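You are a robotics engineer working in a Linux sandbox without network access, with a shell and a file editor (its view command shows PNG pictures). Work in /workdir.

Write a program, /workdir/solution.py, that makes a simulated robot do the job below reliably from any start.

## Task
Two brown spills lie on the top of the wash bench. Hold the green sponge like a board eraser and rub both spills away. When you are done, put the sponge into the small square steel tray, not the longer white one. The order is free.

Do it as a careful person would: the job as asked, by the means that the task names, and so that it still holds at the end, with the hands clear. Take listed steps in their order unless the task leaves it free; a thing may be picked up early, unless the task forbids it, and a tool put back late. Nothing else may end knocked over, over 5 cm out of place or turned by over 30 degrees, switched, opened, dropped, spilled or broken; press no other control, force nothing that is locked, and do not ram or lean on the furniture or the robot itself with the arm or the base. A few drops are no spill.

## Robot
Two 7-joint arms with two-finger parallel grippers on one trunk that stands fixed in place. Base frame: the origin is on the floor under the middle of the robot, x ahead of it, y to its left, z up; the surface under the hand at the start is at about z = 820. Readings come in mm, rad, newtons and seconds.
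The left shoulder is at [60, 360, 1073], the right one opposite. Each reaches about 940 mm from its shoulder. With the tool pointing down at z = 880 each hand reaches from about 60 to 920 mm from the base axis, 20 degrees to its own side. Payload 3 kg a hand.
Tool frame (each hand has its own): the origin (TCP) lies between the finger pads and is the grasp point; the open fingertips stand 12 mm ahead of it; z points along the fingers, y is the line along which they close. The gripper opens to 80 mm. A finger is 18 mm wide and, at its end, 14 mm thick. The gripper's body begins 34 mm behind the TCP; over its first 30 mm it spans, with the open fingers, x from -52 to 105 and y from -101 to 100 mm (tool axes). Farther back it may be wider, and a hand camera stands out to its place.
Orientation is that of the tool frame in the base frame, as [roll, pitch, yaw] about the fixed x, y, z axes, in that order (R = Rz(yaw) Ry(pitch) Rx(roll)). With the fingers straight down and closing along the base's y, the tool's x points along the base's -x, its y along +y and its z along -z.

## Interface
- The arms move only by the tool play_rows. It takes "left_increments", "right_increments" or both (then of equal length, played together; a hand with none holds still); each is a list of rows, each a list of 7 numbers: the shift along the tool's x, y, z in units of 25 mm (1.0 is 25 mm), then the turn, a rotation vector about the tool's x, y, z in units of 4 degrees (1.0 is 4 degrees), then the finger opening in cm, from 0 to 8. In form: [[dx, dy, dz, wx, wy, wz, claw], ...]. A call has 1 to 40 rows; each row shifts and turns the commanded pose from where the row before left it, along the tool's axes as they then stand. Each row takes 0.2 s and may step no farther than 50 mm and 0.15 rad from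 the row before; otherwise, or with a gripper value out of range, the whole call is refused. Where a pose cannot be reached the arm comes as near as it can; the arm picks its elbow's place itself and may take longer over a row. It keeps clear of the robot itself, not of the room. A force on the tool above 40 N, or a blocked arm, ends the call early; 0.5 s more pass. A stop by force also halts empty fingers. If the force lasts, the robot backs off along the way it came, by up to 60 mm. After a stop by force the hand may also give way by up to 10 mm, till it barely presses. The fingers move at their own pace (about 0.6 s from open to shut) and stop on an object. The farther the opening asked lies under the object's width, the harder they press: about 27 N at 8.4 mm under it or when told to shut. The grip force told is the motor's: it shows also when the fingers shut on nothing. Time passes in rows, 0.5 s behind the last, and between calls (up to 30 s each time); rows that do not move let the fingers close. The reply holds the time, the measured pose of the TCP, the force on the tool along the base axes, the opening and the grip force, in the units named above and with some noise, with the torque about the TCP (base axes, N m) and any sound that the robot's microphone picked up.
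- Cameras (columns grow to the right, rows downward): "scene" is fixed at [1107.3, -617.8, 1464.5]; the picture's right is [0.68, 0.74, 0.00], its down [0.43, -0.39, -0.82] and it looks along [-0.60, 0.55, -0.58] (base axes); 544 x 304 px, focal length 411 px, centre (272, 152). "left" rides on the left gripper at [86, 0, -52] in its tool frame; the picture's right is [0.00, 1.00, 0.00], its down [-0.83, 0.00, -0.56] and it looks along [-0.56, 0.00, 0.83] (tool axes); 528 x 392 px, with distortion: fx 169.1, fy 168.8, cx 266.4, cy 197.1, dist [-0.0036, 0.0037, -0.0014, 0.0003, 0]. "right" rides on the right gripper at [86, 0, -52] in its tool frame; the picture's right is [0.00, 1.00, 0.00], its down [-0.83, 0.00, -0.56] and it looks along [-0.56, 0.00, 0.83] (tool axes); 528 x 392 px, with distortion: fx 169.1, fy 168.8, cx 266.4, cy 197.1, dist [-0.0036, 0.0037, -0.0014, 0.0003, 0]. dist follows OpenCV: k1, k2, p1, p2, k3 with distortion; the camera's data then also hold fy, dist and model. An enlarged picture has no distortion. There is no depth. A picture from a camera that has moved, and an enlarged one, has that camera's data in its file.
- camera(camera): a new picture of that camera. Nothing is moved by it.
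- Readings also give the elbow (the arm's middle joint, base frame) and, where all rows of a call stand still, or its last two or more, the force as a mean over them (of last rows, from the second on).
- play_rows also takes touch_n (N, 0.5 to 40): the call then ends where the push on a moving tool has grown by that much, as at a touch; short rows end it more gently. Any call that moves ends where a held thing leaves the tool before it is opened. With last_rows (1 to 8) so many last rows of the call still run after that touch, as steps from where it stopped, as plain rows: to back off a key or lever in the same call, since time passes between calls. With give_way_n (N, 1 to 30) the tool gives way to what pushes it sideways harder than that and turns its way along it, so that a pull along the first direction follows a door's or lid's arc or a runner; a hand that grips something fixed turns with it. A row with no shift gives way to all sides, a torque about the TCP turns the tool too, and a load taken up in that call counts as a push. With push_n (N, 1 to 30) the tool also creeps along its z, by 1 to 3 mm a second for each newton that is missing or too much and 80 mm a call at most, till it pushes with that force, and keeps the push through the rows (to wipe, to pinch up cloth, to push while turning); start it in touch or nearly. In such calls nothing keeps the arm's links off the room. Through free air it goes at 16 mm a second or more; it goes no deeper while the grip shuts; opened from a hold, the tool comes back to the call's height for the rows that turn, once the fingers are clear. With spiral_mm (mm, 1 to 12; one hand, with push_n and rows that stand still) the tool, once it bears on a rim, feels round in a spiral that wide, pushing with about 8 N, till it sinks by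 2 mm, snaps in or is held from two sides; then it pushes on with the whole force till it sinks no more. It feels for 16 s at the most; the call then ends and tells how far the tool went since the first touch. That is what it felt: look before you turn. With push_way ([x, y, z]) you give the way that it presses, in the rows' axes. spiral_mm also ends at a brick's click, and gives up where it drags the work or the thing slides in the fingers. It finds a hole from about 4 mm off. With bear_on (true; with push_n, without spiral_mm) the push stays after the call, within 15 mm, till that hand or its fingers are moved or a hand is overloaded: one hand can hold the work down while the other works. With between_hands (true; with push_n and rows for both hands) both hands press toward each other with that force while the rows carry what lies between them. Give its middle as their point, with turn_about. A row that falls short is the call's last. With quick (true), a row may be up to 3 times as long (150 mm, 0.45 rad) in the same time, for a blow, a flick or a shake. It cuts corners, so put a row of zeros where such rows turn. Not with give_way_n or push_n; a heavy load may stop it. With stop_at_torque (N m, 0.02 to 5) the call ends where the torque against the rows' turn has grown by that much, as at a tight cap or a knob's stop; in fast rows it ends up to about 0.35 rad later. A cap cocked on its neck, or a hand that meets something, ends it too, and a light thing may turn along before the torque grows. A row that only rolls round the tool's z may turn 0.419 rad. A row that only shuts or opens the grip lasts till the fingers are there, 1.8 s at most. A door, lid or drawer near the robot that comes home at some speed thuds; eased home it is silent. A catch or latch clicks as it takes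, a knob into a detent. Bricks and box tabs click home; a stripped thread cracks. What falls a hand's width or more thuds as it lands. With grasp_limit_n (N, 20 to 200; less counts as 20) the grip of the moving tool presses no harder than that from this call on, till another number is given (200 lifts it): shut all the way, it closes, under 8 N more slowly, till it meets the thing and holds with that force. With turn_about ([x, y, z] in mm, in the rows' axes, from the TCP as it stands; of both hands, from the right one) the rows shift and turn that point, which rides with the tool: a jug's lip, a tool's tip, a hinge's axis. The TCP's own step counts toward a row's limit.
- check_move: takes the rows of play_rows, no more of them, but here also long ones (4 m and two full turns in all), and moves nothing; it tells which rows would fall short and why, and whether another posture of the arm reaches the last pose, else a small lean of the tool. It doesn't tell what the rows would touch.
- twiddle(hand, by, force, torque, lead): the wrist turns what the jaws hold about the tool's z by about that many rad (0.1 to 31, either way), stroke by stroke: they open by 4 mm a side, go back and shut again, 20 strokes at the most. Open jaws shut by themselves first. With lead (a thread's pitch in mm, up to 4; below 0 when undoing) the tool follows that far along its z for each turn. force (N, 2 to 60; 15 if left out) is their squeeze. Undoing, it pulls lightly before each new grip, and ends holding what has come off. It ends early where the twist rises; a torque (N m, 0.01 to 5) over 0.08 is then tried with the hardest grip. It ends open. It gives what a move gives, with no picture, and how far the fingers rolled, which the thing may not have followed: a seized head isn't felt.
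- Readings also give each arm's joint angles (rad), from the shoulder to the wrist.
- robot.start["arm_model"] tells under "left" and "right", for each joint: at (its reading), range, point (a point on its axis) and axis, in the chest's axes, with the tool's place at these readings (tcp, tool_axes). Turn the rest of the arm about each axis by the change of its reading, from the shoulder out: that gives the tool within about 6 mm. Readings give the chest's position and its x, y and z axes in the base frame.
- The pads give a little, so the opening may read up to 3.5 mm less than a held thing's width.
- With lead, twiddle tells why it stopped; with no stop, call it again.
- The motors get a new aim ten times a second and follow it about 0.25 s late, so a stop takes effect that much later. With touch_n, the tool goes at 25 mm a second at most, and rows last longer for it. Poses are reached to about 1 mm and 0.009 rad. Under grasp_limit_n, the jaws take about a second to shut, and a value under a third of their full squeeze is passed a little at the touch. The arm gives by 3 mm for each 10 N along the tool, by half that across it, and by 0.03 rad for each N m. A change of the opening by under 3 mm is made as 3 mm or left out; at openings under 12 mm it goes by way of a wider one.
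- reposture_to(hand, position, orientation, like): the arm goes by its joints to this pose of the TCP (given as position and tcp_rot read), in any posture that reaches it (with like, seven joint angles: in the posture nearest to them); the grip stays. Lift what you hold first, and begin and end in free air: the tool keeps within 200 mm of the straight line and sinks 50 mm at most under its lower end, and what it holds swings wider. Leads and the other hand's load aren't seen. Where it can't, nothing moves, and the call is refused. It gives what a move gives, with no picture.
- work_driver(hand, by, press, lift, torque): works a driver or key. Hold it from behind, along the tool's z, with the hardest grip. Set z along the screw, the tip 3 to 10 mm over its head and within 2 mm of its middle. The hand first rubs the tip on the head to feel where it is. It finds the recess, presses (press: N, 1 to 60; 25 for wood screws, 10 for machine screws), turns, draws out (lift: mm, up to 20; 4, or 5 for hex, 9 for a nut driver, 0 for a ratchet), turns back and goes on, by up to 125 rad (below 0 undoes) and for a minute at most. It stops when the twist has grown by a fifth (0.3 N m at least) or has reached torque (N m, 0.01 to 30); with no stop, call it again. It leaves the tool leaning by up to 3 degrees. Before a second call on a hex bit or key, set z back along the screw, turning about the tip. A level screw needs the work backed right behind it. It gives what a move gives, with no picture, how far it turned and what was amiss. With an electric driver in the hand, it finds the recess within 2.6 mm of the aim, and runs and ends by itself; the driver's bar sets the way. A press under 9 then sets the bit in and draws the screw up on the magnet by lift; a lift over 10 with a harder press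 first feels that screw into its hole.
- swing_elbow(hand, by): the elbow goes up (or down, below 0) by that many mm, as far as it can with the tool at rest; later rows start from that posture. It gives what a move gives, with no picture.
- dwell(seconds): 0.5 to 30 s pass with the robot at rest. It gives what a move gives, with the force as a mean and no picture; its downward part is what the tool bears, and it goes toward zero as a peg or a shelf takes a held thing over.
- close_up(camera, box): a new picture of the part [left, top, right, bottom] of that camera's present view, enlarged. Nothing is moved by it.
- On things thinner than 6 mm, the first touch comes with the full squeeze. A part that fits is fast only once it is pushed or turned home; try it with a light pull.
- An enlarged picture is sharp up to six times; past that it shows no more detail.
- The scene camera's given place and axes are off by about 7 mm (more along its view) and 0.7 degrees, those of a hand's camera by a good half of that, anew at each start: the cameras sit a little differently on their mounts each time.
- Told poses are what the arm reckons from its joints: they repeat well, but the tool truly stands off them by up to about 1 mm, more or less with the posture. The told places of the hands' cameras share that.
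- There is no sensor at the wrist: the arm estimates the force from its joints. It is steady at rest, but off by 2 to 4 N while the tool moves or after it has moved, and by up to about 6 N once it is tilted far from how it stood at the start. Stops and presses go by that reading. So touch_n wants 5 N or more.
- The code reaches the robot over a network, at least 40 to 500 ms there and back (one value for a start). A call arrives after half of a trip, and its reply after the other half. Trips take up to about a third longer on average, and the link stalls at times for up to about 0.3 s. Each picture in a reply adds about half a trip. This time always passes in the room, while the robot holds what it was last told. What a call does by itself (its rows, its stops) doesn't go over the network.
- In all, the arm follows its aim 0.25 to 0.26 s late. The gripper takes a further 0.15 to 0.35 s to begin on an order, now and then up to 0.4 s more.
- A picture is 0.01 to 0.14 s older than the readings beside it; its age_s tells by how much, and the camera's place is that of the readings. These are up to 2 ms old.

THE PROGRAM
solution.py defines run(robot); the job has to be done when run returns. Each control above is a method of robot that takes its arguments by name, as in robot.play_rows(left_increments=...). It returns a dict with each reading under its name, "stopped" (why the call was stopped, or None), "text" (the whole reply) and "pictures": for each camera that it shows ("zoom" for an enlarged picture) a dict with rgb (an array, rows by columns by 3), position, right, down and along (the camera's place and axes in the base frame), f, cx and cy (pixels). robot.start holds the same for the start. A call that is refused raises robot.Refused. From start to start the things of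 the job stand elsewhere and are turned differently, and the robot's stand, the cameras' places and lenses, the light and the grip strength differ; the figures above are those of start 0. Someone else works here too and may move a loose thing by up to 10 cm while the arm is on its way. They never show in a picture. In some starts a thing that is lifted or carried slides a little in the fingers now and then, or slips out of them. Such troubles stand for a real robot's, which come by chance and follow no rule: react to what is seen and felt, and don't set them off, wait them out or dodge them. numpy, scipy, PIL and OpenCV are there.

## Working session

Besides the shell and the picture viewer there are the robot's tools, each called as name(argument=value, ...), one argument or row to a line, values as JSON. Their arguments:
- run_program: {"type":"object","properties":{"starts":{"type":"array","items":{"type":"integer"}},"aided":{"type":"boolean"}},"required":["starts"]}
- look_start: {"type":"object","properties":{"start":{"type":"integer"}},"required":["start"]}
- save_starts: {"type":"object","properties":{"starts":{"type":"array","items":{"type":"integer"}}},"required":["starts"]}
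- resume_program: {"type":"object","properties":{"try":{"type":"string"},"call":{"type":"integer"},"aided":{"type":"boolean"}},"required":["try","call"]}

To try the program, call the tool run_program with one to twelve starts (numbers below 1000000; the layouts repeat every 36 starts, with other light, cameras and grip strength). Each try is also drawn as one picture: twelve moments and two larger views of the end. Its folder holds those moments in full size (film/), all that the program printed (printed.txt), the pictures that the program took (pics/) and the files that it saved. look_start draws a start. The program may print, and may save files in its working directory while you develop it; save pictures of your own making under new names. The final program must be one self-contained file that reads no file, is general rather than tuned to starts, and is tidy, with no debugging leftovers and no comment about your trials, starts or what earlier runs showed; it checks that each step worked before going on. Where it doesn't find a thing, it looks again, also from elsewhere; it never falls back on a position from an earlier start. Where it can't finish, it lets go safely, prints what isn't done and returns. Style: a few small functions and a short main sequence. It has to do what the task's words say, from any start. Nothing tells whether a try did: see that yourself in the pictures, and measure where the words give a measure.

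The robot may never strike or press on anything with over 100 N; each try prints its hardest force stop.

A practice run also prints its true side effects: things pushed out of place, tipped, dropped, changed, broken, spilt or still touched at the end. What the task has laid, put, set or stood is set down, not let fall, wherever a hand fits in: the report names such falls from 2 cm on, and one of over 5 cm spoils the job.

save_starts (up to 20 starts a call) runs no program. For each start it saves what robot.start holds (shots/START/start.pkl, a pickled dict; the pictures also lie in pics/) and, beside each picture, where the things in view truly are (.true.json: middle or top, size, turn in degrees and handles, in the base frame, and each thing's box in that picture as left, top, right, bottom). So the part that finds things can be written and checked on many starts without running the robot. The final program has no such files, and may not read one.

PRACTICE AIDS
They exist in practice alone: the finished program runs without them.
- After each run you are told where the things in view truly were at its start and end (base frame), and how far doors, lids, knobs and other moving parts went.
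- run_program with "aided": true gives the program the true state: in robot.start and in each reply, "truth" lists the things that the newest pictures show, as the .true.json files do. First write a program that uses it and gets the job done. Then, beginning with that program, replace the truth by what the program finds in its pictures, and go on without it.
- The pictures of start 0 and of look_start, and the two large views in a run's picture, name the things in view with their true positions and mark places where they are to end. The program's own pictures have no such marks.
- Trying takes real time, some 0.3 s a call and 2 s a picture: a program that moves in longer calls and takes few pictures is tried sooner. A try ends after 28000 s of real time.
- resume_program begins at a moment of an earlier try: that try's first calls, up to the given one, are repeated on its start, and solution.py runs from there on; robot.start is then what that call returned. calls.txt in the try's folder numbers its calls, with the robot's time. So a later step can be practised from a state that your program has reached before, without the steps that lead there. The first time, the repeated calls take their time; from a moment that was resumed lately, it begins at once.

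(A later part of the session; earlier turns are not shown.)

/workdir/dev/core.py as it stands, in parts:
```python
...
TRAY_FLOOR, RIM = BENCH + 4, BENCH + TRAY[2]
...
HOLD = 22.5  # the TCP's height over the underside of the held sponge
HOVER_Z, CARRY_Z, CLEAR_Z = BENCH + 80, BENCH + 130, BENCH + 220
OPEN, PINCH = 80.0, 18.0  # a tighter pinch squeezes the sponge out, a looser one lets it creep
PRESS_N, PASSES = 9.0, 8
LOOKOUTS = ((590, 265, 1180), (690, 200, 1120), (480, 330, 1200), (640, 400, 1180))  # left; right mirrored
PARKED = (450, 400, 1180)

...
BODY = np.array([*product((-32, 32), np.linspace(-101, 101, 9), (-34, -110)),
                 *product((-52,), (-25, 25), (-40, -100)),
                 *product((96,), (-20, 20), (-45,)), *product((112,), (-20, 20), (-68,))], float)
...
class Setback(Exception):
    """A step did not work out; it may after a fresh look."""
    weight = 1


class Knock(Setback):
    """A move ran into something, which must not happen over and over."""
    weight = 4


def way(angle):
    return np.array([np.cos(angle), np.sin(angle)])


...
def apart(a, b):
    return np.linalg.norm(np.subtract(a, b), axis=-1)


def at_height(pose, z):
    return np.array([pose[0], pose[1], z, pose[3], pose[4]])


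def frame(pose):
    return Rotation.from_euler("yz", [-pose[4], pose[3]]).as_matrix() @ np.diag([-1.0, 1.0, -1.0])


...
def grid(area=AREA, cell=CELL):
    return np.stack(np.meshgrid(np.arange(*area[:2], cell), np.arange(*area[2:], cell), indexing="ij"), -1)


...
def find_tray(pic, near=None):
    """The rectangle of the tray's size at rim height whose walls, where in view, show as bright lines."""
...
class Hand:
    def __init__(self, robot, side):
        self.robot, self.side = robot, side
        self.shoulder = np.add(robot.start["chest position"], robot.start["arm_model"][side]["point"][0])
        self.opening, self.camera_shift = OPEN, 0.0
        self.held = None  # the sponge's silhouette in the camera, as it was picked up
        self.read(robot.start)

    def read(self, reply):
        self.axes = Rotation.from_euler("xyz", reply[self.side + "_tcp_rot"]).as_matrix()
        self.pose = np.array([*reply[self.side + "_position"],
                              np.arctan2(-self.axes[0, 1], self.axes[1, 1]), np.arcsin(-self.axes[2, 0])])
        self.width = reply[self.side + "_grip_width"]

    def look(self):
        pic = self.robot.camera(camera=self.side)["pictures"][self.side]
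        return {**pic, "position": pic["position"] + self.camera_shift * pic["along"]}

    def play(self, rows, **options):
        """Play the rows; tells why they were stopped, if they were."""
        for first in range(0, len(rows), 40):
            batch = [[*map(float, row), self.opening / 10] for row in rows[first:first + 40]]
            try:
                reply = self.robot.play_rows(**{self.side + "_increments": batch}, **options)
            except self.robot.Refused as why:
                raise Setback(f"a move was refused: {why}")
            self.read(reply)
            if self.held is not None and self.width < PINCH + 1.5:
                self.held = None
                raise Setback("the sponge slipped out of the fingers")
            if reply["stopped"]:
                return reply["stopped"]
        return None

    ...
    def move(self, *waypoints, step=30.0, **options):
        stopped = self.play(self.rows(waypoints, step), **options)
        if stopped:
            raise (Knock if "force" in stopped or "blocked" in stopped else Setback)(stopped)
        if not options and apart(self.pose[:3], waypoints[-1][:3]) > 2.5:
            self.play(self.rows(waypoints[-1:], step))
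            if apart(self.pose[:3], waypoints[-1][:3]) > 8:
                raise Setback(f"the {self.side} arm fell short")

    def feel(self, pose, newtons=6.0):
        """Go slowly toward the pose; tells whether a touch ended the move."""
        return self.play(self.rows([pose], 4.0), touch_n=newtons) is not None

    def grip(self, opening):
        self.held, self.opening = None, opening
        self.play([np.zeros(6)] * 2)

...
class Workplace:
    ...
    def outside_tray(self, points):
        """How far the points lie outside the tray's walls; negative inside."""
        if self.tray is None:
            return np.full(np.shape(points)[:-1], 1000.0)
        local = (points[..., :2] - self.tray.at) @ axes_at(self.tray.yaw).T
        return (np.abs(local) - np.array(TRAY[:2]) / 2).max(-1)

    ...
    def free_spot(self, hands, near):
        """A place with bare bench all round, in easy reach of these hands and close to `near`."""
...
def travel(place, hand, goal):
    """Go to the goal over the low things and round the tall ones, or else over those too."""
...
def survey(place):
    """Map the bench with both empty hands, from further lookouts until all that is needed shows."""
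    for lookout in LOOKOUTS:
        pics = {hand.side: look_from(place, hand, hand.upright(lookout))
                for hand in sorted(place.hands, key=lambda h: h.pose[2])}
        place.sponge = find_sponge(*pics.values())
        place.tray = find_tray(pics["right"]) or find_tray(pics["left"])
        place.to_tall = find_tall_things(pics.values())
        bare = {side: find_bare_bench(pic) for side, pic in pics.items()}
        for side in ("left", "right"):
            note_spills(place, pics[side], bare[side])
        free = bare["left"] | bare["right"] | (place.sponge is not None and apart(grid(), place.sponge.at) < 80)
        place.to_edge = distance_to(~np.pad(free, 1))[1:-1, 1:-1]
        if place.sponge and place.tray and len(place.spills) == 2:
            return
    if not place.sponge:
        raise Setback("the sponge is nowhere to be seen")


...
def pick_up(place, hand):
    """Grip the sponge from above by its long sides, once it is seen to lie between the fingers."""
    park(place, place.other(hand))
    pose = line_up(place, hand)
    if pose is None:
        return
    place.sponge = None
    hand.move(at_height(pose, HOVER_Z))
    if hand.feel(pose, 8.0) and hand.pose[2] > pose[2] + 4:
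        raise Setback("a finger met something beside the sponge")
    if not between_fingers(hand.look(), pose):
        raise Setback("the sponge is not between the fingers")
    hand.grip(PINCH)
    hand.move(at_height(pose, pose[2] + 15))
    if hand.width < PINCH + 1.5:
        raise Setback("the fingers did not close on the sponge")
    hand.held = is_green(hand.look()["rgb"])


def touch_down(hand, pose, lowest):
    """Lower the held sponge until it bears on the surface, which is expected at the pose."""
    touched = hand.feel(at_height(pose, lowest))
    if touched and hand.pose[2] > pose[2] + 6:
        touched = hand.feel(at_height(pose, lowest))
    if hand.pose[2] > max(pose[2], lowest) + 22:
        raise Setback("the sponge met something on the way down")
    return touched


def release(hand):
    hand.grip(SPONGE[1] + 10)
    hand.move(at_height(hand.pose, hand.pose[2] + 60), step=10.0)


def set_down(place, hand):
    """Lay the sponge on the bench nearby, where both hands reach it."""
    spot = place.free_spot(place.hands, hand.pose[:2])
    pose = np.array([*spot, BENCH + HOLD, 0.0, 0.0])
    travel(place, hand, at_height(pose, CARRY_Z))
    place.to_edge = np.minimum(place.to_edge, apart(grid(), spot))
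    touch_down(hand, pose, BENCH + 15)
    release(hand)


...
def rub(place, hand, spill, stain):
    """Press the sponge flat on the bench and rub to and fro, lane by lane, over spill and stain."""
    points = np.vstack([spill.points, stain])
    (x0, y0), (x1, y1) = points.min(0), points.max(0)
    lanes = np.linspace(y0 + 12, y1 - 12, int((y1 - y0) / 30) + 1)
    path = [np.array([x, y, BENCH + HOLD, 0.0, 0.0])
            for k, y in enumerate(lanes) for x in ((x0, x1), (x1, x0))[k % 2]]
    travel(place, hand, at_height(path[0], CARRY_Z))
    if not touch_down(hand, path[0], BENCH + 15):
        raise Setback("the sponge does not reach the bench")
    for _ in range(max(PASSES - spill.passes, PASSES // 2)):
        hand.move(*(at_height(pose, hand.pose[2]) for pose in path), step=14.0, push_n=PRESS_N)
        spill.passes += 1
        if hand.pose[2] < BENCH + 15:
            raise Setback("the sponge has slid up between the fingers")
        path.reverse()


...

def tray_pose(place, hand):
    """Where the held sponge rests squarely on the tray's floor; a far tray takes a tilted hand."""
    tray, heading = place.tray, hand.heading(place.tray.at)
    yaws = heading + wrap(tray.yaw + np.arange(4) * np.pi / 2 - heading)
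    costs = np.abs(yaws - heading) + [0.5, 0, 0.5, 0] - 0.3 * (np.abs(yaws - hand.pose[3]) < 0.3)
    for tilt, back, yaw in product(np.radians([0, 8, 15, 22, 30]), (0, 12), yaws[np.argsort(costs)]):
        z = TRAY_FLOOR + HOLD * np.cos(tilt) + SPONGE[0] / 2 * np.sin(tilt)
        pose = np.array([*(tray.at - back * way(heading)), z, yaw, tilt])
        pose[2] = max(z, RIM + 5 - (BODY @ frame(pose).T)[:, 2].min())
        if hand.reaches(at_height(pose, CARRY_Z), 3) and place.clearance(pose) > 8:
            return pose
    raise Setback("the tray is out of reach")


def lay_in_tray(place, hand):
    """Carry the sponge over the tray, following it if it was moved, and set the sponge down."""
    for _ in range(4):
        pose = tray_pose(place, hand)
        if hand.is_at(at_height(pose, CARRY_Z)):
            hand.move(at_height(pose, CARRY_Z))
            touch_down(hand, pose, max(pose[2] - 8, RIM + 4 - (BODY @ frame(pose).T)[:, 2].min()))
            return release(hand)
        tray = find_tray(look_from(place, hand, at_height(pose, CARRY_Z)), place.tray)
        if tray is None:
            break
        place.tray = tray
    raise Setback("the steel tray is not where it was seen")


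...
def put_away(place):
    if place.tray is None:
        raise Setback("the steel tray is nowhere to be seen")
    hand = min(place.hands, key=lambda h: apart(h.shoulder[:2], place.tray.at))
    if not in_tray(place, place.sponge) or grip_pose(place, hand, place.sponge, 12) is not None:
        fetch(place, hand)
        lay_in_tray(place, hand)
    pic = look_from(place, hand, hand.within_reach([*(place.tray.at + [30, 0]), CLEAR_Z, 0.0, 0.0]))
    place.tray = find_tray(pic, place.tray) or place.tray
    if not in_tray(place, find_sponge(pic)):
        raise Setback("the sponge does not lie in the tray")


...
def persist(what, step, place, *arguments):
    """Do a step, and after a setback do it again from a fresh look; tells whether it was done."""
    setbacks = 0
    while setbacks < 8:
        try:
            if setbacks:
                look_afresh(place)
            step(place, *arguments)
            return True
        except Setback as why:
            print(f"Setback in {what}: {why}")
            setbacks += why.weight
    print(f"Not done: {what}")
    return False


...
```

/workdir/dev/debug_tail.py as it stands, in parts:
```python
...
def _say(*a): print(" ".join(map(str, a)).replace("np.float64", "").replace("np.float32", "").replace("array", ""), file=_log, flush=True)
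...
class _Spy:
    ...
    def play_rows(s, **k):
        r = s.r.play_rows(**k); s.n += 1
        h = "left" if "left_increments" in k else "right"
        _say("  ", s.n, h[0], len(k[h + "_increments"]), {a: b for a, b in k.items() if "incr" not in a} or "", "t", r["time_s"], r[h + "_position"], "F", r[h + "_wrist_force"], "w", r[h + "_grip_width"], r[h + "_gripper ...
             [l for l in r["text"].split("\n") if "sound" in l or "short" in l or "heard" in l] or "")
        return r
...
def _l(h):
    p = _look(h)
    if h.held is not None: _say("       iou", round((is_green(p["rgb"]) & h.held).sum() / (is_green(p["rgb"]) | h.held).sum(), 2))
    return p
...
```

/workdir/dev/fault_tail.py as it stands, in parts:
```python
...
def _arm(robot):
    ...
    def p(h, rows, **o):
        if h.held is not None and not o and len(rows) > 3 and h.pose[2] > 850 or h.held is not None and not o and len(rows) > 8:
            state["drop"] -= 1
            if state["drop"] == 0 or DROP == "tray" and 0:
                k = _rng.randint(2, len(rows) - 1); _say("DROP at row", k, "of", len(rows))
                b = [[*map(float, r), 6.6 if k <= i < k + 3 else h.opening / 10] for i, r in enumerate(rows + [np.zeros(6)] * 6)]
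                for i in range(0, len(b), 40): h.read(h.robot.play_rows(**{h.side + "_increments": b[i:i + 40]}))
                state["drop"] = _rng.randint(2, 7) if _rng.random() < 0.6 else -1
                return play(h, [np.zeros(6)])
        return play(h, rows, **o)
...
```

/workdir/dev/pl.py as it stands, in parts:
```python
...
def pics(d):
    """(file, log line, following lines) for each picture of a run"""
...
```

View /workdir/dev/m.png

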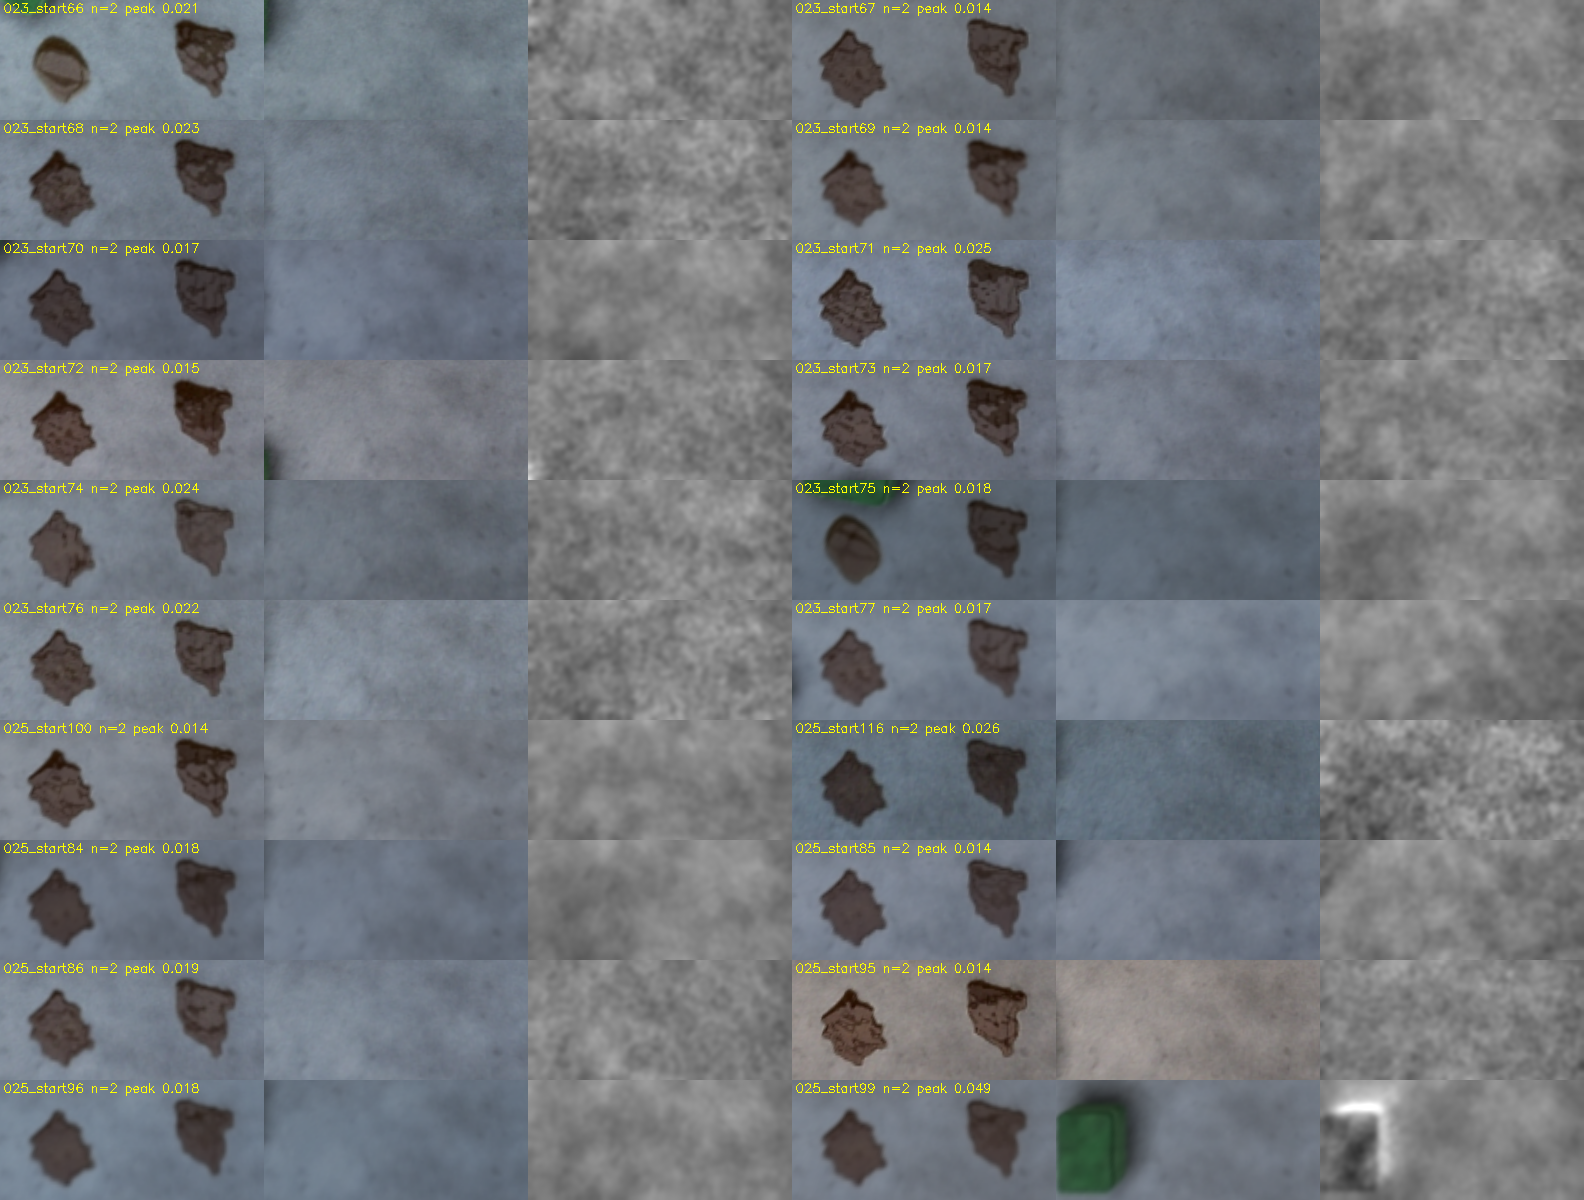

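```bash
cd /workdir; grep -ho "stopped in row.*" runs/*/log.txt | sed 's/row [0-9]*/row N/; s/(left\|(right/(/' | cut -c1-110 | sort | uniq -c; grep -ho "\['[^]]*heard[^]]*\]" runs/*/log.txt | sed 's/[0-9.]\+/N/g' | sort | uniq -c | head; python3 - <<'E'
s=open('dev/core.py').read()
def rep(a,b):
    global s
    assert s.count(a)==1,a
    s=s.replace(a,b)
rep('''    """A step did not work out; it may after a fresh look."""
    weight = 1


class Knock(Setback):
    """A move ran into something, which must not happen over and over."""
    weight = 4
''','''    """A step did not work out; it may after a fresh look. A grave one is retried only once."""

    def __init__(self, why, grave=False):
        super().__init__(why)
        self.weight = PATIENCE // 2 if grave else 1
''')
rep('''PRESS_N, PASSES = 9.0, 8
''','''PRESS_N, PASSES = 9.0, 8
PATIENCE = 8  # setbacks after which a step is given up
''')
rep('''raise (Knock if "force" in stopped or "blocked" in stopped else Setback)(stopped)''','''raise Setback(stopped, grave="force" in stopped or "blocked" in stopped)''')
rep("while setbacks < 8:","while setbacks < PATIENCE:")
rep('''raise Setback("the sponge is nowhere to be seen")''','''raise Setback("the sponge is nowhere to be seen", grave=True)''')
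rep('''raise Setback("the steel tray is nowhere to be seen")''','''raise Setback("the steel tray is nowhere to be seen", grave=True)''')
rep('''        place.tray = find_tray(pics["right"]) or find_tray(pics["left"])
''','''        tray = find_tray(pics["right"]) or find_tray(pics["left"])
        place.tray = tray or place.tray
''')
rep("if place.sponge and place.tray and len","if place.sponge and tray and len")
rep('''    """Lower the held sponge until it bears on the surface, which is expected at the pose."""
    touched = hand.feel(at_height(pose, lowest))
    if touched and hand.pose[2] > pose[2] + 6:
        touched = hand.feel(at_height(pose, lowest))
    if hand.pose[2] > max(pose[2], lowest) + 22:
        raise Setback("the sponge met something on the way down")
    return touched
''','''    """Lower the held sponge until it bears; tells whether it got down to about the pose's height."""
    if hand.feel(at_height(pose, lowest)) and hand.pose[2] > pose[2] + 6:
        hand.feel(at_height(pose, lowest))
    return hand.pose[2] < pose[2] + 18
''')
rep('''    place.to_edge = np.minimum(place.to_edge, apart(grid(), spot))
''','')
rep('''        raise Setback("the sponge does not reach the bench")''','''        raise Setback("the sponge does not lie flat on the bench")''')
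rep('''            touch_down(hand, pose, max(pose[2] - 8, RIM + 4 - (BODY @ frame(pose).T)[:, 2].min()))
''','''            if not touch_down(hand, pose, max(pose[2] - 8, over_rim(pose))):
                raise Setback("the sponge met something on the way into the tray")
''')
rep('''        pose[2] = max(z, RIM + 5 - (BODY @ frame(pose).T)[:, 2].min())
''','''        pose[2] = max(z, over_rim(pose) + 1)
''')
rep('''def tray_pose(''','''def over_rim(pose):
    """The lowest height of the TCP at which the gripper's body stays above the tray's rim."""
    return RIM + 4 - (BODY @ frame(pose).T)[:, 2].min()


def tray_pose(''')
rep("OPEN, PINCH = 80.0, 18.0  # a tighter pinch squeezes the sponge out, a looser one lets it creep","OPEN, PINCH = 80.0, 18.0  # finger openings; the pinch is firm enough to rub with")
open('dev/core.py','w').write(s)
E
sed -n '/^def touch_down/,/^def let_go/p;/^def rub/,/^def put_away/p' dev/core.py
```

```text
     69 stopped in row N ( hand): the force on the tool changed by as much as was asked; the 
    181 stopped in row N ( hand): the force on the tool changed by as much as was asked; the  
      5 stopped in row N ( hand): the force on the tool changed by as much as was asked; the c 
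      1 stopped in row N ( hand): the force on the tool passed its limit at 40 N (the readings 
      1 stopped in row N ( hand): the force on the tool passed its limit at 46 N (the reading 
      1 stopped in row N ( hand): the force on the tool passed its limit at 51 N (the reading 
      1 stopped in row N ( hand): the force on the tool passed its limit at 51 N (the readings are from after the stop
      1 stopped in row N ( hand): the force on the tool passed its limit at 52 N (the reading 
      1 stopped in row N ( hand): the force on the tool passed its limit at 52 N (the readings are from after the stop
      1 stopped in row N ( hand): the force on the tool passed its limit at 53 N (the readings 
      1 stopped in row N ( hand): the force on the tool passed its limit at 53 N (the readings are from after the stop
      1 stopped in row N ( hand): the force on the tool passed its limit at 54 N (the readings 
      1 stopped in row N ( hand): the force on the tool passed its limit at 54 N (the readings are from after the stop
      1 stopped in row N ( hand): the force on the tool passed its limit at 60 N (the readings 
      1 stopped in row N ( hand): the force on the tool passed its limit at 60 N (the readings are from after the stop
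      1 stopped in row N ( hand): the force on the tool passed its limit at 63 N (the readings 
      1 stopped in row N ( hand): the force on the tool passed its limit at 63 N (the readings are from after the stop
      1 stopped in row N ( hand): the force on the tool passed its limit at 64 N (the readings 
      1 stopped in row N ( hand): the force on the tool passed its limit at 64 N (the readings are from after the stop
     12 ['heard: thud']
def touch_down(hand, pose, lowest):
    """Lower the held sponge until it bears; tells whether it got down to about the pose's height."""
    if hand.feel(at_height(pose, lowest)) and hand.pose[2] > pose[2] + 6:
        hand.feel(at_height(pose, lowest))
    return hand.pose[2] < pose[2] + 18


def release(hand):
    hand.grip(SPONGE[1] + 10)
    hand.move(at_height(hand.pose, hand.pose[2] + 60), step=10.0)


def set_down(place, hand):
    """Lay the sponge on the bench nearby, where both hands reach it."""
    spot = place.free_spot(place.hands, hand.pose[:2])
    pose = np.array([*spot, BENCH + HOLD, 0.0, 0.0])
    travel(place, hand, at_height(pose, CARRY_Z))
    touch_down(hand, pose, BENCH + 15)
    release(hand)


def let_go(place):
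def rub(place, hand, spill, stain):
    """Press the sponge flat on the bench and rub to and fro, lane by lane, over spill and stain."""
    points = np.vstack([spill.points, stain])
    (x0, y0), (x1, y1) = points.min(0), points.max(0)
    lanes = np.linspace(y0 + 12, y1 - 12, int((y1 - y0) / 30) + 1)
    path = [np.array([x, y, BENCH + HOLD, 0.0, 0.0])
            for k, y in enumerate(lanes) for x in ((x0, x1), (x1, x0))[k % 2]]
    travel(place, hand, at_height(path[0], CARRY_Z))
    if not touch_down(hand, path[0], BENCH + 15):
        raise Setback("the sponge does not lie flat on the bench")
    for _ in range(max(PASSES - spill.passes, PASSES // 2)):
        hand.move(*(at_height(pose, hand.pose[2]) for pose in path), step=14.0, push_n=PRESS_N)
        spill.passes += 1
        if hand.pose[2] < BENCH + 15:
            raise Setback("the sponge has slid up between the fingers")
        path.reverse()


def inspect(place, hand, spill):
    """What is left of the spill, seen past the held sponge."""
    for shift in ((72, 0), (85, -25), (60, -60)):
        pose = hand.within_reach([*(spill.middle + shift), CARRY_Z + 5, 0.0, 0.0])
        stain = find_stain(look_from(place, hand, pose), spill)
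        if stain is not None:
            return stain
    raise Setback("the spill's place is hidden")


def clean(place, spill):
    hand = min(place.hands, key=lambda h: max(apart(h.shoulder[:2], s.points).max() for s in place.spills))
    fetch(place, hand)
    for _ in range(3):
        stain = inspect(place, hand, spill)
        if spill.passes >= PASSES and len(stain) < 10:
            return
        rub(place, hand, spill, stain)
    raise Setback("a stain is left")


def over_rim(pose):
    """The lowest height of the TCP at which the gripper's body stays above the tray's rim."""
    return RIM + 4 - (BODY @ frame(pose).T)[:, 2].min()


def tray_pose(place, hand):
    """Where the held sponge rests squarely on the tray's floor; a far tray takes a tilted hand."""
    tray, heading = place.tray, hand.heading(place.tray.at)
    yaws = heading + wrap(tray.yaw + np.arange(4) * np.pi / 2 - heading)
    costs = np.abs(yaws - heading) + [0.5, 0, 0.5, 0] - 0.3 * (np.abs(yaws - hand.pose[3]) < 0.3)
    for tilt, back, yaw in product(np.radians([0, 8, 15, 22, 30]), (0, 12), yaws[np.argsort(costs)]):
        z = TRAY_FLOOR + HOLD * np.cos(tilt) + SPONGE[0] / 2 * np.sin(tilt)
        pose = np.array([*(tray.at - back * way(heading)), z, yaw, tilt])
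        pose[2] = max(z, over_rim(pose) + 1)
        if hand.reaches(at_height(pose, CARRY_Z), 3) and place.clearance(pose) > 8:
            return pose
    raise Setback("the tray is out of reach")


def lay_in_tray(place, hand):
    """Carry the sponge over the tray, following it if it was moved, and set the sponge down."""
    for _ in range(4):
        pose = tray_pose(place, hand)
        if hand.is_at(at_height(pose, CARRY_Z)):
            hand.move(at_height(pose, CARRY_Z))
            if not touch_down(hand, pose, max(pose[2] - 8, over_rim(pose))):
                raise Setback("the sponge met something on the way into the tray")
            return release(hand)
        tray = find_tray(look_from(place, hand, at_height(pose, CARRY_Z)), place.tray)
        if tray is None:
            break
        place.tray = tray
    raise Setback("the steel tray is not where it was seen")


def in_tray(place, sponge):
    """Whether the whole sponge lies on the tray's floor, between its walls."""
    if sponge is None or sponge.misfit > 6:
        return False
    corners = np.array([*product((-0.5, 0.5), (-0.5, 0.5))]) * sponge.size[:2]
    corners = sponge.at + corners @ axes_at(sponge.yaw)
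    return place.outside_tray(corners).max() < 4


def put_away(place):
```

```bash
cd /workdir; grep -ho " w 1[5-9]\.[0-9] [0-9.]*" runs/02*/log.txt runs/008*/log.txt | sort | uniq -c | awk '{print $3,$4,"x"$1}' | tr '\n' ';' | cut -c1-1500; echo; echo "false touches:"; grep -h "touch_n" runs/01[12]*/log.txt runs/02*/log.txt | grep stopped | awk -F'[],[]' '{ if ($4+0>853) print }' | cut -c1-130 | head -20; grep -h "touch_n" runs/01[12]*/log.txt runs/02*/log.txt | wc -l
```

```text
15.4  x5;15.7  x8;15.8  x4;15.9  x7;16.0  x1;16.2  x8;16.4  x1;16.5  x9;16.7  x1;17.0  x1;17.2  x32;17.3  x2;17.4  x4;17.5  x1;17.5 0.0 x2;17.5 0.1 x1;17.6  x2;17.8  x10;17.8 0.0 x2;17.8 0.1 x1;17.9  x2;17.9 0.0 x1;17.9 0.1 x2;18.0 0.0 x1;18.0 0.1 x2;18.1  x6;18.1 0.0 x2;18.1 0.1 x1;18.2  x5;18.2 0.0 x1;18.2 0.1 x2;18.3  x5;18.4 0.0 x2;18.4 0.1 x1;18.5  x6;18.5 0.0 x1;18.5 0.1 x2;18.6  x1;19.8  x10;19.9  x6;

false touches:
   8 l 13 {'touch_n': 6.0} t 18.0 [824.2, 71.5, 862.5] F [0.3, -0.4, 3.0] w 0.0 33.0 [([  1.,  -4., -26.])] stopped in row 13 (lef
   8 r 12 {'touch_n': 6.0} t 18.3 [701.5, -130.5, 862.8] F [-1.3, 0.3, 4.1] w 0.0 11.6 [([ -0.,  -4., -27.])] stopped in row 12 (r
   119 r 28 {'touch_n': 6.0} t 301.0 [480.9, -408.8, 891.1] F [-0.5, 0.0, 2.9] w 21.6 22.2 [([11.,  1., -6.])] stopped in row 18 (
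   120 r 13 {'touch_n': 6.0} t 302.2 [480.5, -409.0, 889.7] F [2.0, 0.7, 4.6] w 21.8 22.3 [([12.,  1., -6.])] stopped in row 3 (ri
   196 r 28 {'touch_n': 6.0} t 442.4 [480.2, -409.3, 890.1] F [1.1, 0.6, 3.7] w 22.0 21.2 [([11.,  1., -5.])] stopped in row 18 (r
   197 r 13 {'touch_n': 6.0} t 443.6 [480.5, -409.6, 889.1] F [0.7, 1.4, 2.3] w 22.2 20.7 [([10.,  2., -5.])] stopped in row 3 (ri
   8 r 12 {'touch_n': 6.0} t 18.3 [764.8, -49.9, 862.1] F [-0.8, -1.4, 4.9] w 0.0 29.4 [([ -2.,  -1., -26.])] stopped in row 12 (r
   8 l 13 {'touch_n': 6.0} t 17.3 [771.2, 24.3, 862.5] F [-0.7, 0.1, 0.9] w 0.0 22.2 [([  2.,   1., -26.])] stopped in row 13 (lef
   8 r 13 {'touch_n': 6.0} t 16.0 [876.5, -124.3, 861.9] F [2.1, -0.3, 1.9] w 0.0 28.3 [([  8.,   5., -26.])] stopped in row 13 (r
   18 r 13 {'touch_n': 6.0} t 37.2 [855.4, -121.8, 888.5] F [1.3, 0.0, 3.8] w 0.0 27.5 [([-11.,  -3., -38.])] stopped in row 7 (ri
   30 r 13 {'touch_n': 6.0} t 61.4 [849.1, -154.3, 862.8] F [1.3, -0.8, 2.4] w 0.0 28.3 [([  7.,   3., -27.])] stopped in row 13 (
   40 r 13 {'touch_n': 6.0} t 83.1 [820.3, -164.1, 862.2] F [0.3, -1.2, 2.9] w 0.0 26.7 [([ -0.,   6., -26.])] stopped in row 13 (
   8 r 13 {'touch_n': 6.0} t 17.8 [891.3, -113.5, 862.2] F [0.4, -0.1, 3.7] w 0.0 14.3 [([ -6.,  -6., -26.])] stopped in row 13 (r
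   8 r 12 {'touch_n': 6.0} t 17.1 [718.5, -138.0, 861.7] F [-1.1, 0.3, 4.3] w 0.0 28.9 [([-18.,   4., -26.])] stopped in row 12 (r
340
```

```bash
cd /workdir; python3 - <<'E'
s=open('dev/core.py').read()
def rep(a,b):
    global s
    assert s.count(a)==1,a
    s=s.replace(a,b)
rep('''        self.width = reply[self.side + "_grip_width"]
''','''        self.pinches_air = reply[self.side + "_grip_width"] < PINCH + 3 and reply[self.side + "_gripper_force"] < 3
''')
rep("if self.held is not None and self.width < PINCH + 1.5:","if self.held is not None and self.pinches_air:")
rep("    if hand.width < PINCH + 1.5:","    if hand.pinches_air:")
open('dev/core.py','w').write(s)
E
grep -n "width" dev/core.py; (cat dev/core.py dev/debug_tail.py; cat <<'E'
def run(robot):
    robot = _Spy(robot)
    hand = Hand(robot, "right"); hand.opening = PINCH
    p = hand.pose.copy()
    hand.move(at_height(p, 950), np.array([600, -100, 950, p[3], 0]))
    goal = np.array([520, -293, TRAY_FLOOR + HOLD, p[3], 0])
    hand.move(at_height(goal, 950))
    touch_down(hand, goal, goal[2] - 8); release(hand); hand.move(at_height(goal, 1040))
E
) > solution.py
```

```text
292:        self.pinches_air = reply[self.side + "_grip_width"] < PINCH + 3 and reply[self.side + "_gripper_force"] < 3
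460:    """An upright grip across the flat sponge's width that the hand reaches freely, or None."""
```

resume_program(
  try="024_start78",
  call=101,
  aided=true,
)

```text
start 78: the program ran to its end; ended at 270 s after 6 calls; force stops 0; side effects: wash sponge was dropped, not set down; sponge was let fall 7 cm into its place; picture: runs/026_start78/film.png
truly, at the start (base frame, mm): sponge middle [555.0, -65.0, 836.0]; drip tray middle [509.0, -288.0, 845.0], turned -112.0 degrees; smeared pump casing middle [750.0, -238.0, 904.0], turned 0.0 degrees
truly, at the end (base frame, mm): sponge middle [507.0, -288.0, 840.0]; drip tray middle [509.0, -289.0, 845.0], turned -112.0 degrees; smeared pump casing middle [750.0, -238.0, 904.0], turned 0.0 degrees; measuring jug middle [870.0, -418.0, 892.0], turned -90.0 degrees; ultrasonic bath start button middle [633.0, 570.0, 850.0], slid to -0.0 (shut 0.0, open 5.0); ultrasonic bath lid middle [739.0, 650.0, 1003.0], turned to -0.0 degrees (shut 0.0, open 100.0)
truly, parts that move: ultrasonic bath lid turns from 0 (shut) to 100 (open) degrees: -0 at the start, -0 to -0 on the way, -0 at the end; ultrasonic bath start button slides from 0 (shut) to 5 (open) mm: -0 at the start, -0 to -0 on the way, -0 at the end
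```

```bash
cd /workdir; cp dev/core.py solution.py; awk 'length>115{print FILENAME": "FNR": "length}' solution.py; python3 -m pyflakes solution.py 2>&1 | head; wc -l solution.py; sed -n 1,100p solution.py
```

```text
python3.13: No module named pyflakes
722 solution.py
"""Rub two spills off the wash bench with the sponge, then lay the sponge in the steel tray.

Lengths are in mm, in the base frame. A hand's pose is [x, y, z, yaw, tilt]: at yaw 0 its camera
is on the robot's side, and a positive tilt points the fingers away from the camera.
"""
from collections import namedtuple
from itertools import product

import cv2
import numpy as np
from scipy import ndimage
from scipy.optimize import least_squares
from scipy.spatial.transform import Rotation

BENCH = 820.0
SPONGE = (90.0, 60.0, 32.0)
SPONGE_RESTS = (SPONGE, (90.0, 32.0, 60.0), (60.0, 32.0, 90.0))  # flat, on its side, on its end
TRAY = (160.0, 140.0, 50.0)
TRAY_FLOOR, RIM = BENCH + 4, BENCH + TRAY[2]
TALLEST = BENCH + 175
AREA, CELL = (380.0, 1120.0, -760.0, 520.0), 2.0  # mapped part of the room, and the map's grid

HOLD = 22.5  # the TCP's height over the underside of the held sponge
HOVER_Z, CARRY_Z, CLEAR_Z = BENCH + 80, BENCH + 130, BENCH + 220
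OPEN, PINCH = 80.0, 18.0  # finger openings; the pinch is firm enough to rub with
PRESS_N, PASSES = 9.0, 8
PATIENCE = 8  # setbacks after which a step is given up
LOOKOUTS = ((590, 265, 1180), (690, 200, 1120), (480, 330, 1200), (640, 400, 1180))  # left; right mirrored
PARKED = (450, 400, 1180)

# Points on the gripper in its tool frame: the body, the block in front of it, the camera.
BODY = np.array([*product((-32, 32), np.linspace(-101, 101, 9), (-34, -110)),
                 *product((-52,), (-25, 25), (-40, -100)),
                 *product((96,), (-20, 20), (-45,)), *product((112,), (-20, 20), (-68,))], float)
OPEN_FINGERS = np.array([*product((-9, 9), (-56, -40, 40, 56), (12,))], float)

Sponge = namedtuple("Sponge", "at yaw size misfit camera_shift")
Tray = namedtuple("Tray", "at yaw score")


class Spill:
    def __init__(self, points):
        self.points, self.middle = points, points.mean(0)
        self.passes = 0  # how often the sponge has been rubbed over all of it


class Setback(Exception):
    """A step did not work out; it may after a fresh look. A grave one is retried only once."""

    def __init__(self, why, grave=False):
        super().__init__(why)
        self.weight = PATIENCE // 2 if grave else 1


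def way(angle):
    return np.array([np.cos(angle), np.sin(angle)])


def axes_at(yaw):
    return np.array([way(yaw), way(yaw + np.pi / 2)])


def wrap(angle, period=2 * np.pi):
    return (angle + period / 2) % period - period / 2


def apart(a, b):
    return np.linalg.norm(np.subtract(a, b), axis=-1)


def at_height(pose, z):
    return np.array([pose[0], pose[1], z, pose[3], pose[4]])


def frame(pose):
    return Rotation.from_euler("yz", [-pose[4], pose[3]]).as_matrix() @ np.diag([-1.0, 1.0, -1.0])


def trace(start, waypoints, step):
    """Poses along straight legs, no farther apart than one row may go."""
    poses = []
    for end in waypoints:
        count = max(apart(start[:3], end[:3]) / step, apart(start[3:], end[3:]) / 0.12)
        poses += list(np.linspace(start, end, int(count) + 2)[1:])
        start = end
    return poses


# ---------------------------------------------------------------- seeing

def grid(area=AREA, cell=CELL):
    return np.stack(np.meshgrid(np.arange(*area[:2], cell), np.arange(*area[2:], cell), indexing="ij"), -1)


def around(point, half):
    return (point[0] - half, point[0] + half, point[1] - half, point[1] + half)


def lookup(chart, points):
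    cells = (np.atleast_2d(points)[:, :2] - AREA[::2]) / CELL
```

```bash
cd /workdir; sed -n '/^class Workplace/,/^# -* the job/p' solution.py; sed -n '/^def put_away/,$p' solution.py
```

```text
class Workplace:
    """The two hands, and what was last seen on the bench."""

    def __init__(self, robot):
        self.hands = Hand(robot, "left"), Hand(robot, "right")
        self.sponge = self.tray = None
        self.spills = []
        self.to_tall = self.to_edge = np.full(grid().shape[:2], 1000.0)

    def other(self, hand):
        return self.hands[hand is self.hands[0]]

    def outside_tray(self, points):
        """How far the points lie outside the tray's walls; negative inside."""
        if self.tray is None:
            return np.full(np.shape(points)[:-1], 1000.0)
        local = (points[..., :2] - self.tray.at) @ axes_at(self.tray.yaw).T
        return (np.abs(local) - np.array(TRAY[:2]) / 2).max(-1)

    def clearance(self, pose, parts=BODY):
        """The least gap between these parts of a hand at this pose and tall things or the tray's walls."""
        points = pose[:3] + parts @ frame(pose).T
        gaps = np.minimum(np.where(points[:, 2] < TALLEST, lookup(self.to_tall, points), 1000),
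                          np.where(points[:, 2] < RIM + 3, np.abs(self.outside_tray(points)), 1000))
        return gaps.min()

    def free_spot(self, hands, near):
        """A place with bare bench all round, in easy reach of these hands and close to `near`."""
        xy = grid()
        cost = apart(xy, near) + 4 * np.maximum(90 - self.to_edge, 0) + 8 * np.maximum(150 - self.to_tall, 0)
        cost += 8 * np.maximum(110 - self.outside_tray(xy), 0) + 1000 * (self.to_edge < 55)
        for hand in hands:
            cost += 8 * np.maximum(apart(xy, hand.shoulder[:2]) - 740, 0)
        return xy[np.unravel_index(cost.argmin(), cost.shape)]


def travel(place, hand, goal):
    """Go to the goal over the low things and round the tall ones, or else over those too."""
    level = HOVER_Z if hand.held is None else CARRY_Z
    start, end = (at_height(pose, max(pose[2], level)) for pose in (hand.pose, goal))
    wanted = min(20, place.clearance(start) - 3, place.clearance(end) - 3)
    routes = [[start, (start + end) / 2 - [back, 0, 0, 0, 0], end] for back in (0, 40, 80, 120)]
    over = [hand.within_reach(at_height(pose, max(pose[2], CLEAR_Z))) for pose in (start, end)]
    route = next((r for r in routes if min(map(place.clearance, trace(start, r, 20))) >= wanted),
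                 [start, *over, end])
    hand.move(*route, goal, step=35.0 if hand.held is None else 25.0)


def park(place, hand):
    if not hand.is_at(hand.upright(PARKED)):
        travel(place, hand, hand.upright(PARKED))


def look_from(place, hand, pose):
    """A picture from this pose, with empty fingers out of the way or the sponge still well in them."""
    travel(place, hand, pose)
    if hand.held is None and hand.opening < OPEN:
        hand.grip(OPEN)
    pic = hand.look()
    if hand.held is not None:
        now = is_green(pic["rgb"])
        if (now & hand.held).sum() < 0.7 * (now | hand.held).sum():
            raise Setback("the sponge has slid in the fingers")
    return pic


def note_spills(place, pic, bare):
    for spill in find_spills(pic, bare):
        if len(place.spills) < 2 and all(apart(spill.middle, s.middle) > 60 for s in place.spills):
            place.spills.append(spill)


def survey(place):
    """Map the bench with both empty hands, from further lookouts until all that is needed shows."""
    for lookout in LOOKOUTS:
        pics = {hand.side: look_from(place, hand, hand.upright(lookout))
                for hand in sorted(place.hands, key=lambda h: h.pose[2])}
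        place.sponge = find_sponge(*pics.values())
        tray = find_tray(pics["right"]) or find_tray(pics["left"])
        place.tray = tray or place.tray
        place.to_tall = find_tall_things(pics.values())
        bare = {side: find_bare_bench(pic) for side, pic in pics.items()}
        for side in ("left", "right"):
            note_spills(place, pics[side], bare[side])
        free = bare["left"] | bare["right"] | (place.sponge is not None and apart(grid(), place.sponge.at) < 80)
        place.to_edge = distance_to(~np.pad(free, 1))[1:-1, 1:-1]
        if place.sponge and tray and len(place.spills) == 2:
            return
    if not place.sponge:
        raise Setback("the sponge is nowhere to be seen", grave=True)


# ---------------------------------------------------------------- handling the sponge

def grip_pose(place, hand, sponge, spare):
    """An upright grip across the flat sponge's width that the hand reaches freely, or None."""
    heading = hand.heading(sponge.at)
    floor = TRAY_FLOOR if place.outside_tray(sponge.at) < 0 else BENCH
    for turn in sorted(wrap(sponge.yaw - heading + np.array([0, np.pi])), key=abs):
        pose = np.array([*sponge.at, floor + HOLD, heading + turn, 0.0])
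        if (sponge.size == SPONGE and hand.reaches(at_height(pose, CARRY_Z), spare)
                and place.clearance(pose) > spare and place.clearance(pose, OPEN_FINGERS) > spare / 2):
            return pose
    return None


def line_up(place, hand):
    """Hover over the sponge, following it if it was moved; the pose to grip it in, if there is one."""
    for _ in range(5):
        pose = grip_pose(place, hand, place.sponge, 0)
        if pose is None or hand.is_at(at_height(pose, HOVER_Z)):
            return pose
        place.sponge = find_sponge(look_from(place, hand, at_height(pose, HOVER_Z)))
        if place.sponge is None or place.sponge.misfit > 6:
            break
        if apart(place.sponge.at, pose[:2]) < 25 and place.sponge.misfit < 2.5:
            hand.camera_shift += place.sponge.camera_shift
    raise Setback("the sponge is not where it was seen")


def between_fingers(pic, pose):
    """Whether the sponge's near end stands where it must for this grip to take its middle."""
    strip = grid((-70, -19, -16, 17))
    green = is_green(top_view(pic, pose[2] - HOLD, pose[:2] + strip @ axes_at(pose[3]))[0])
    return (green == (strip[..., 0] > 2 - SPONGE[0] / 2)).mean() > 0.75


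def pick_up(place, hand):
    """Grip the sponge from above by its long sides, once it is seen to lie between the fingers."""
    park(place, place.other(hand))
    pose = line_up(place, hand)
    if pose is None:
        return
    place.sponge = None
    hand.move(at_height(pose, HOVER_Z))
    if hand.feel(pose, 8.0) and hand.pose[2] > pose[2] + 4:
        raise Setback("a finger met something beside the sponge")
    if not between_fingers(hand.look(), pose):
        raise Setback("the sponge is not between the fingers")
    hand.grip(PINCH)
    hand.move(at_height(pose, pose[2] + 15))
    if hand.pinches_air:
        raise Setback("the fingers did not close on the sponge")
    hand.held = is_green(hand.look()["rgb"])


def touch_down(hand, pose, lowest):
    """Lower the held sponge until it bears; tells whether it got down to about the pose's height."""
    if hand.feel(at_height(pose, lowest)) and hand.pose[2] > pose[2] + 6:
        hand.feel(at_height(pose, lowest))
    return hand.pose[2] < pose[2] + 18


def release(hand):
    hand.grip(SPONGE[1] + 10)
    hand.move(at_height(hand.pose, hand.pose[2] + 60), step=10.0)


def set_down(place, hand):
    """Lay the sponge on the bench nearby, where both hands reach it."""
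    spot = place.free_spot(place.hands, hand.pose[:2])
    pose = np.array([*spot, BENCH + HOLD, 0.0, 0.0])
    travel(place, hand, at_height(pose, CARRY_Z))
    touch_down(hand, pose, BENCH + 15)
    release(hand)


def let_go(place):
    for hand in place.hands:
        if hand.held is not None:
            set_down(place, hand)


def look_afresh(place):
    let_go(place)
    survey(place)


def stroke(place, hand, start, end, tip_z, press):
    """Draw the shut fingertips from start to end at this height, or pressed on what is there."""
    def poses(turn, tilt):
        pose = np.array([*start, tip_z, hand.heading(start) + turn, tilt])
        pose[:3] -= 12 * frame(pose)[:, 2]
        return pose, pose + [*(end - start), 0, 0, 0]

    options = [poses(turn, tilt) for tilt in np.radians([0, 15, 25, 33]) for turn in (0, 0.4, -0.4, 0.8, -0.8)]
    options = [pair for pair in options if all(hand.reaches(at_height(p, HOVER_Z), 5) for p in pair)]
    first, last = max(options, key=lambda pair: min(25, *map(place.clearance, pair)), default=(None, None))
    if first is None or place.clearance(first) < -10:
        raise Setback("the sponge is out of reach")
    park(place, place.other(hand))
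    hand.grip(0.0)
    travel(place, hand, at_height(first, max(HOVER_Z, first[2] + 35)))
    if hand.feel(first - [0, 0, 12 * press, 0, 0]) != press:
        raise Setback("the sponge is not where it was seen")
    hand.move(at_height(last, hand.pose[2] - 1.5 * press), step=10.0)


def rearrange(place):
    """Tip a standing sponge flat, or slide a flat one to where a hand can grip it."""
    sponge, place.sponge = place.sponge, None
    hand = min(place.hands, key=lambda h: apart(h.shoulder[:2], sponge.at))
    if sponge.size == SPONGE:
        spot = place.free_spot([hand], sponge.at)
        behind = 14 * (sponge.at - spot) / max(apart(sponge.at, spot), 1)  # so that it slides rather than rolls
        stroke(place, hand, sponge.at + behind, spot + behind, BENCH + SPONGE[2], True)
    else:
        across = way(sponge.yaw + np.pi / 2)
        across = max(across, -across, key=lambda a: lookup(place.to_edge, sponge.at + 70 * a)[0])
        stroke(place, hand, sponge.at - 48 * across, sponge.at + 35 * across, BENCH + sponge.size[2] - 12, False)


def fetch(place, hand):
    """Get the sponge into this hand, by way of the other hand where need be."""
    for _ in range(8):
        if hand.held is not None:
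            return
        if place.sponge is None:
            look_afresh(place)
        takers = [h for h in (hand, place.other(hand)) if grip_pose(place, h, place.sponge, 12) is not None]
        if takers:
            pick_up(place, takers[0])
        else:
            rearrange(place)
    raise Setback(f"the {hand.side} hand cannot get hold of the sponge")


# ---------------------------------------------------------------- the job
def put_away(place):
    if place.tray is None:
        raise Setback("the steel tray is nowhere to be seen", grave=True)
    hand = min(place.hands, key=lambda h: apart(h.shoulder[:2], place.tray.at))
    if not in_tray(place, place.sponge) or grip_pose(place, hand, place.sponge, 12) is not None:
        fetch(place, hand)
        lay_in_tray(place, hand)
    pic = look_from(place, hand, hand.within_reach([*(place.tray.at + [30, 0]), CLEAR_Z, 0.0, 0.0]))
    place.tray = find_tray(pic, place.tray) or place.tray
    if not in_tray(place, find_sponge(pic)):
        raise Setback("the sponge does not lie in the tray")


def clear_hands(place):
    let_go(place)
    for hand in place.hands:
        park(place, hand)


def persist(what, step, place, *arguments):
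    """Do a step, and after a setback do it again from a fresh look; tells whether it was done."""
    setbacks = 0
    while setbacks < PATIENCE:
        try:
            if setbacks:
                look_afresh(place)
            step(place, *arguments)
            return True
        except Setback as why:
            print(f"Setback in {what}: {why}")
            setbacks += why.weight
    print(f"Not done: {what}")
    return False


def run(robot):
    place = Workplace(robot)
    done = [persist("finding the sponge", survey, place), len(place.spills) == 2]
    if not done[1]:
        print(f"Not done: only {len(place.spills)} of the two spills were found")
    for spill in place.spills:
        done.append(persist(f"rubbing away the spill at {spill.middle.round()}", clean, place, spill))
    done.append(persist("putting the sponge into the steel tray", put_away, place))
    done.append(persist("clearing the hands", clear_hands, place))
    if all(done):
        print("Both spills are rubbed away and the sponge lies in the steel tray.")
```

```bash
cd /workdir; python3 - <<'E'
s=open('dev/core.py').read()
def rep(a,b,n=1):
    global s
    assert s.count(a)==n,(a,s.count(a))
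    s=s.replace(a,b)
rep('''        self.held = None  # the sponge's silhouette in the camera, as it was picked up
''','''        self.silhouette = False  # of the sponge in the camera, as it was picked up
''')
rep('''        self.pinches_air = reply[self.side + "_grip_width"] < PINCH + 3 and reply[self.side + "_gripper_force"] < 3
''','''        empty = reply[self.side + "_grip_width"] < PINCH + 3 and reply[self.side + "_gripper_force"] < 3
        self.holds = self.opening == PINCH and not empty
''')
rep('''        for first in range(0, len(rows), 40):
''','''        held = self.holds and self.opening == PINCH
        for first in range(0, len(rows), 40):
''')
rep('''            if self.held is not None and self.pinches_air:
                self.held = None
''','''            if held and not self.holds:
''')
rep("self.held, self.opening = None, opening","self.opening = opening")
rep("HOVER_Z if hand.held is None else CARRY_Z","CARRY_Z if hand.holds else HOVER_Z")
rep("35.0 if hand.held is None else 25.0","25.0 if hand.holds else 35.0")
rep("if hand.held is None and hand.opening < OPEN:","if not hand.holds and hand.opening < OPEN:")
rep("if hand.held is not None:","if hand.holds:",3)
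rep("(now & hand.held).sum() < 0.7 * (now | hand.held).sum()","(now & hand.silhouette).sum() < 0.7 * (now | hand.silhouette).sum()")
rep("    if hand.pinches_air:","    if not hand.holds:")
rep("hand.held = is_green","hand.silhouette = is_green")
rep('''        spot = place.free_spot([hand], sponge.at)
        behind = 14 * (sponge.at - spot) / max(apart(sponge.at, spot), 1)  # so that it slides rather than rolls
''','''        spot = place.tray.at if place.outside_tray(sponge.at) < 0 else place.free_spot([hand], sponge.at)
        behind = 14 * (sponge.at - spot) / max(apart(sponge.at, spot), 1)  # it is to slide, not to roll
''')
rep('''def clean(place, spill):
''','''def clean(place, number):
    """Rub a spill with the hand that reaches the spills best, until nothing of it shows."""
    if number >= len(place.spills):
        raise Setback("the spill is nowhere to be seen", grave=True)
    spill = place.spills[number]
''')
rep('''def put_away(place):
''','''def put_away(place):
    """Lay the sponge in the tray with the nearer hand, and see from above that it lies there."""
''')
a=s.index("    done = [persist(\"finding")
s=s[:a]+'''    done = [persist("looking over the bench", survey, place),
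            persist("rubbing away the first spill", clean, place, 0),
            persist("rubbing away the second spill", clean, place, 1),
            persist("putting the sponge into the steel tray", put_away, place),
            persist("clearing the hands", clear_hands, place)]
    if all(done):
        print("Both spills are rubbed away and the sponge lies in the steel tray.")
'''
assert '.held' not in s
open('dev/core.py','w').write(s)
s=open('dev/debug_tail.py').read()
s=s.replace("h.held is not None","h.holds and h.silhouette is not False").replace("h.held","h.silhouette")
open('dev/debug_tail.py','w').write(s)
s=open('dev/fault_tail.py').read()
s=s.replace("h.held is not None","h.holds and h.opening == PINCH").replace('''                return play(h, [np.zeros(6)])''','''                h.holds = True; return play(h, [np.zeros(6)])''')
open('dev/fault_tail.py','w').write(s)
E
cat > dev/fault2.py <<'E'

# ---- development only: let the sponge go in awkward places, once
_lay = lay_in_tray
_st = {}
def lay_in_tray(place, hand):
    if not _st:
        _st["x"] = 1
        kind = KINDS[int(np.argmin([apart(place.tray.at, k) for k in [k[0] for k in KINDS]]))][1]
        pose = tray_pose(place, hand); _say("FAULT", kind)
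        inward = way(pose[3]); side = way(pose[3] + np.pi / 2)
        best = max((inward, -inward, side, -side), key=lambda v: v @ (np.array([680, -100]) - pose[:2]))
        if kind == "side":
            spot = place.free_spot(place.hands, hand.pose[:2])
            travel(place, hand, np.array([*spot, 930, 0, 0]))
            hand.play([[0, 0, 0, 1.9, 0, 0]] * 8); 
            hand.robot.play_rows(**{hand.side + "_increments": [[0, 0, 0, 0, 0, 0, 8]] * 3})
            hand.play([[0, 0, 0, -1.9, 0, 0]] * 8)
        else:
            travel(place, hand, np.array([*(pose[:2] + best * kind), CARRY_Z, pose[3], pose[4]]))
            hand.robot.play_rows(**{hand.side + "_increments": [[0, 0, 0, 0, 0, 0, 8]] * 3})
        hand.play([np.zeros(6)] * 4)
    return _lay(place, hand)
def clean(place, number): pass
KINDS = [((536,-430),50),((706,-364),62),((644,-385),75),((604,-369),90),((706,-435),"side"),((556,-382),"side")]
E
cat dev/core.py dev/debug_tail.py dev/fault2.py > solution.py; python3 -c "import solution"; rm -f log.txt
```

```text
(no output)
```

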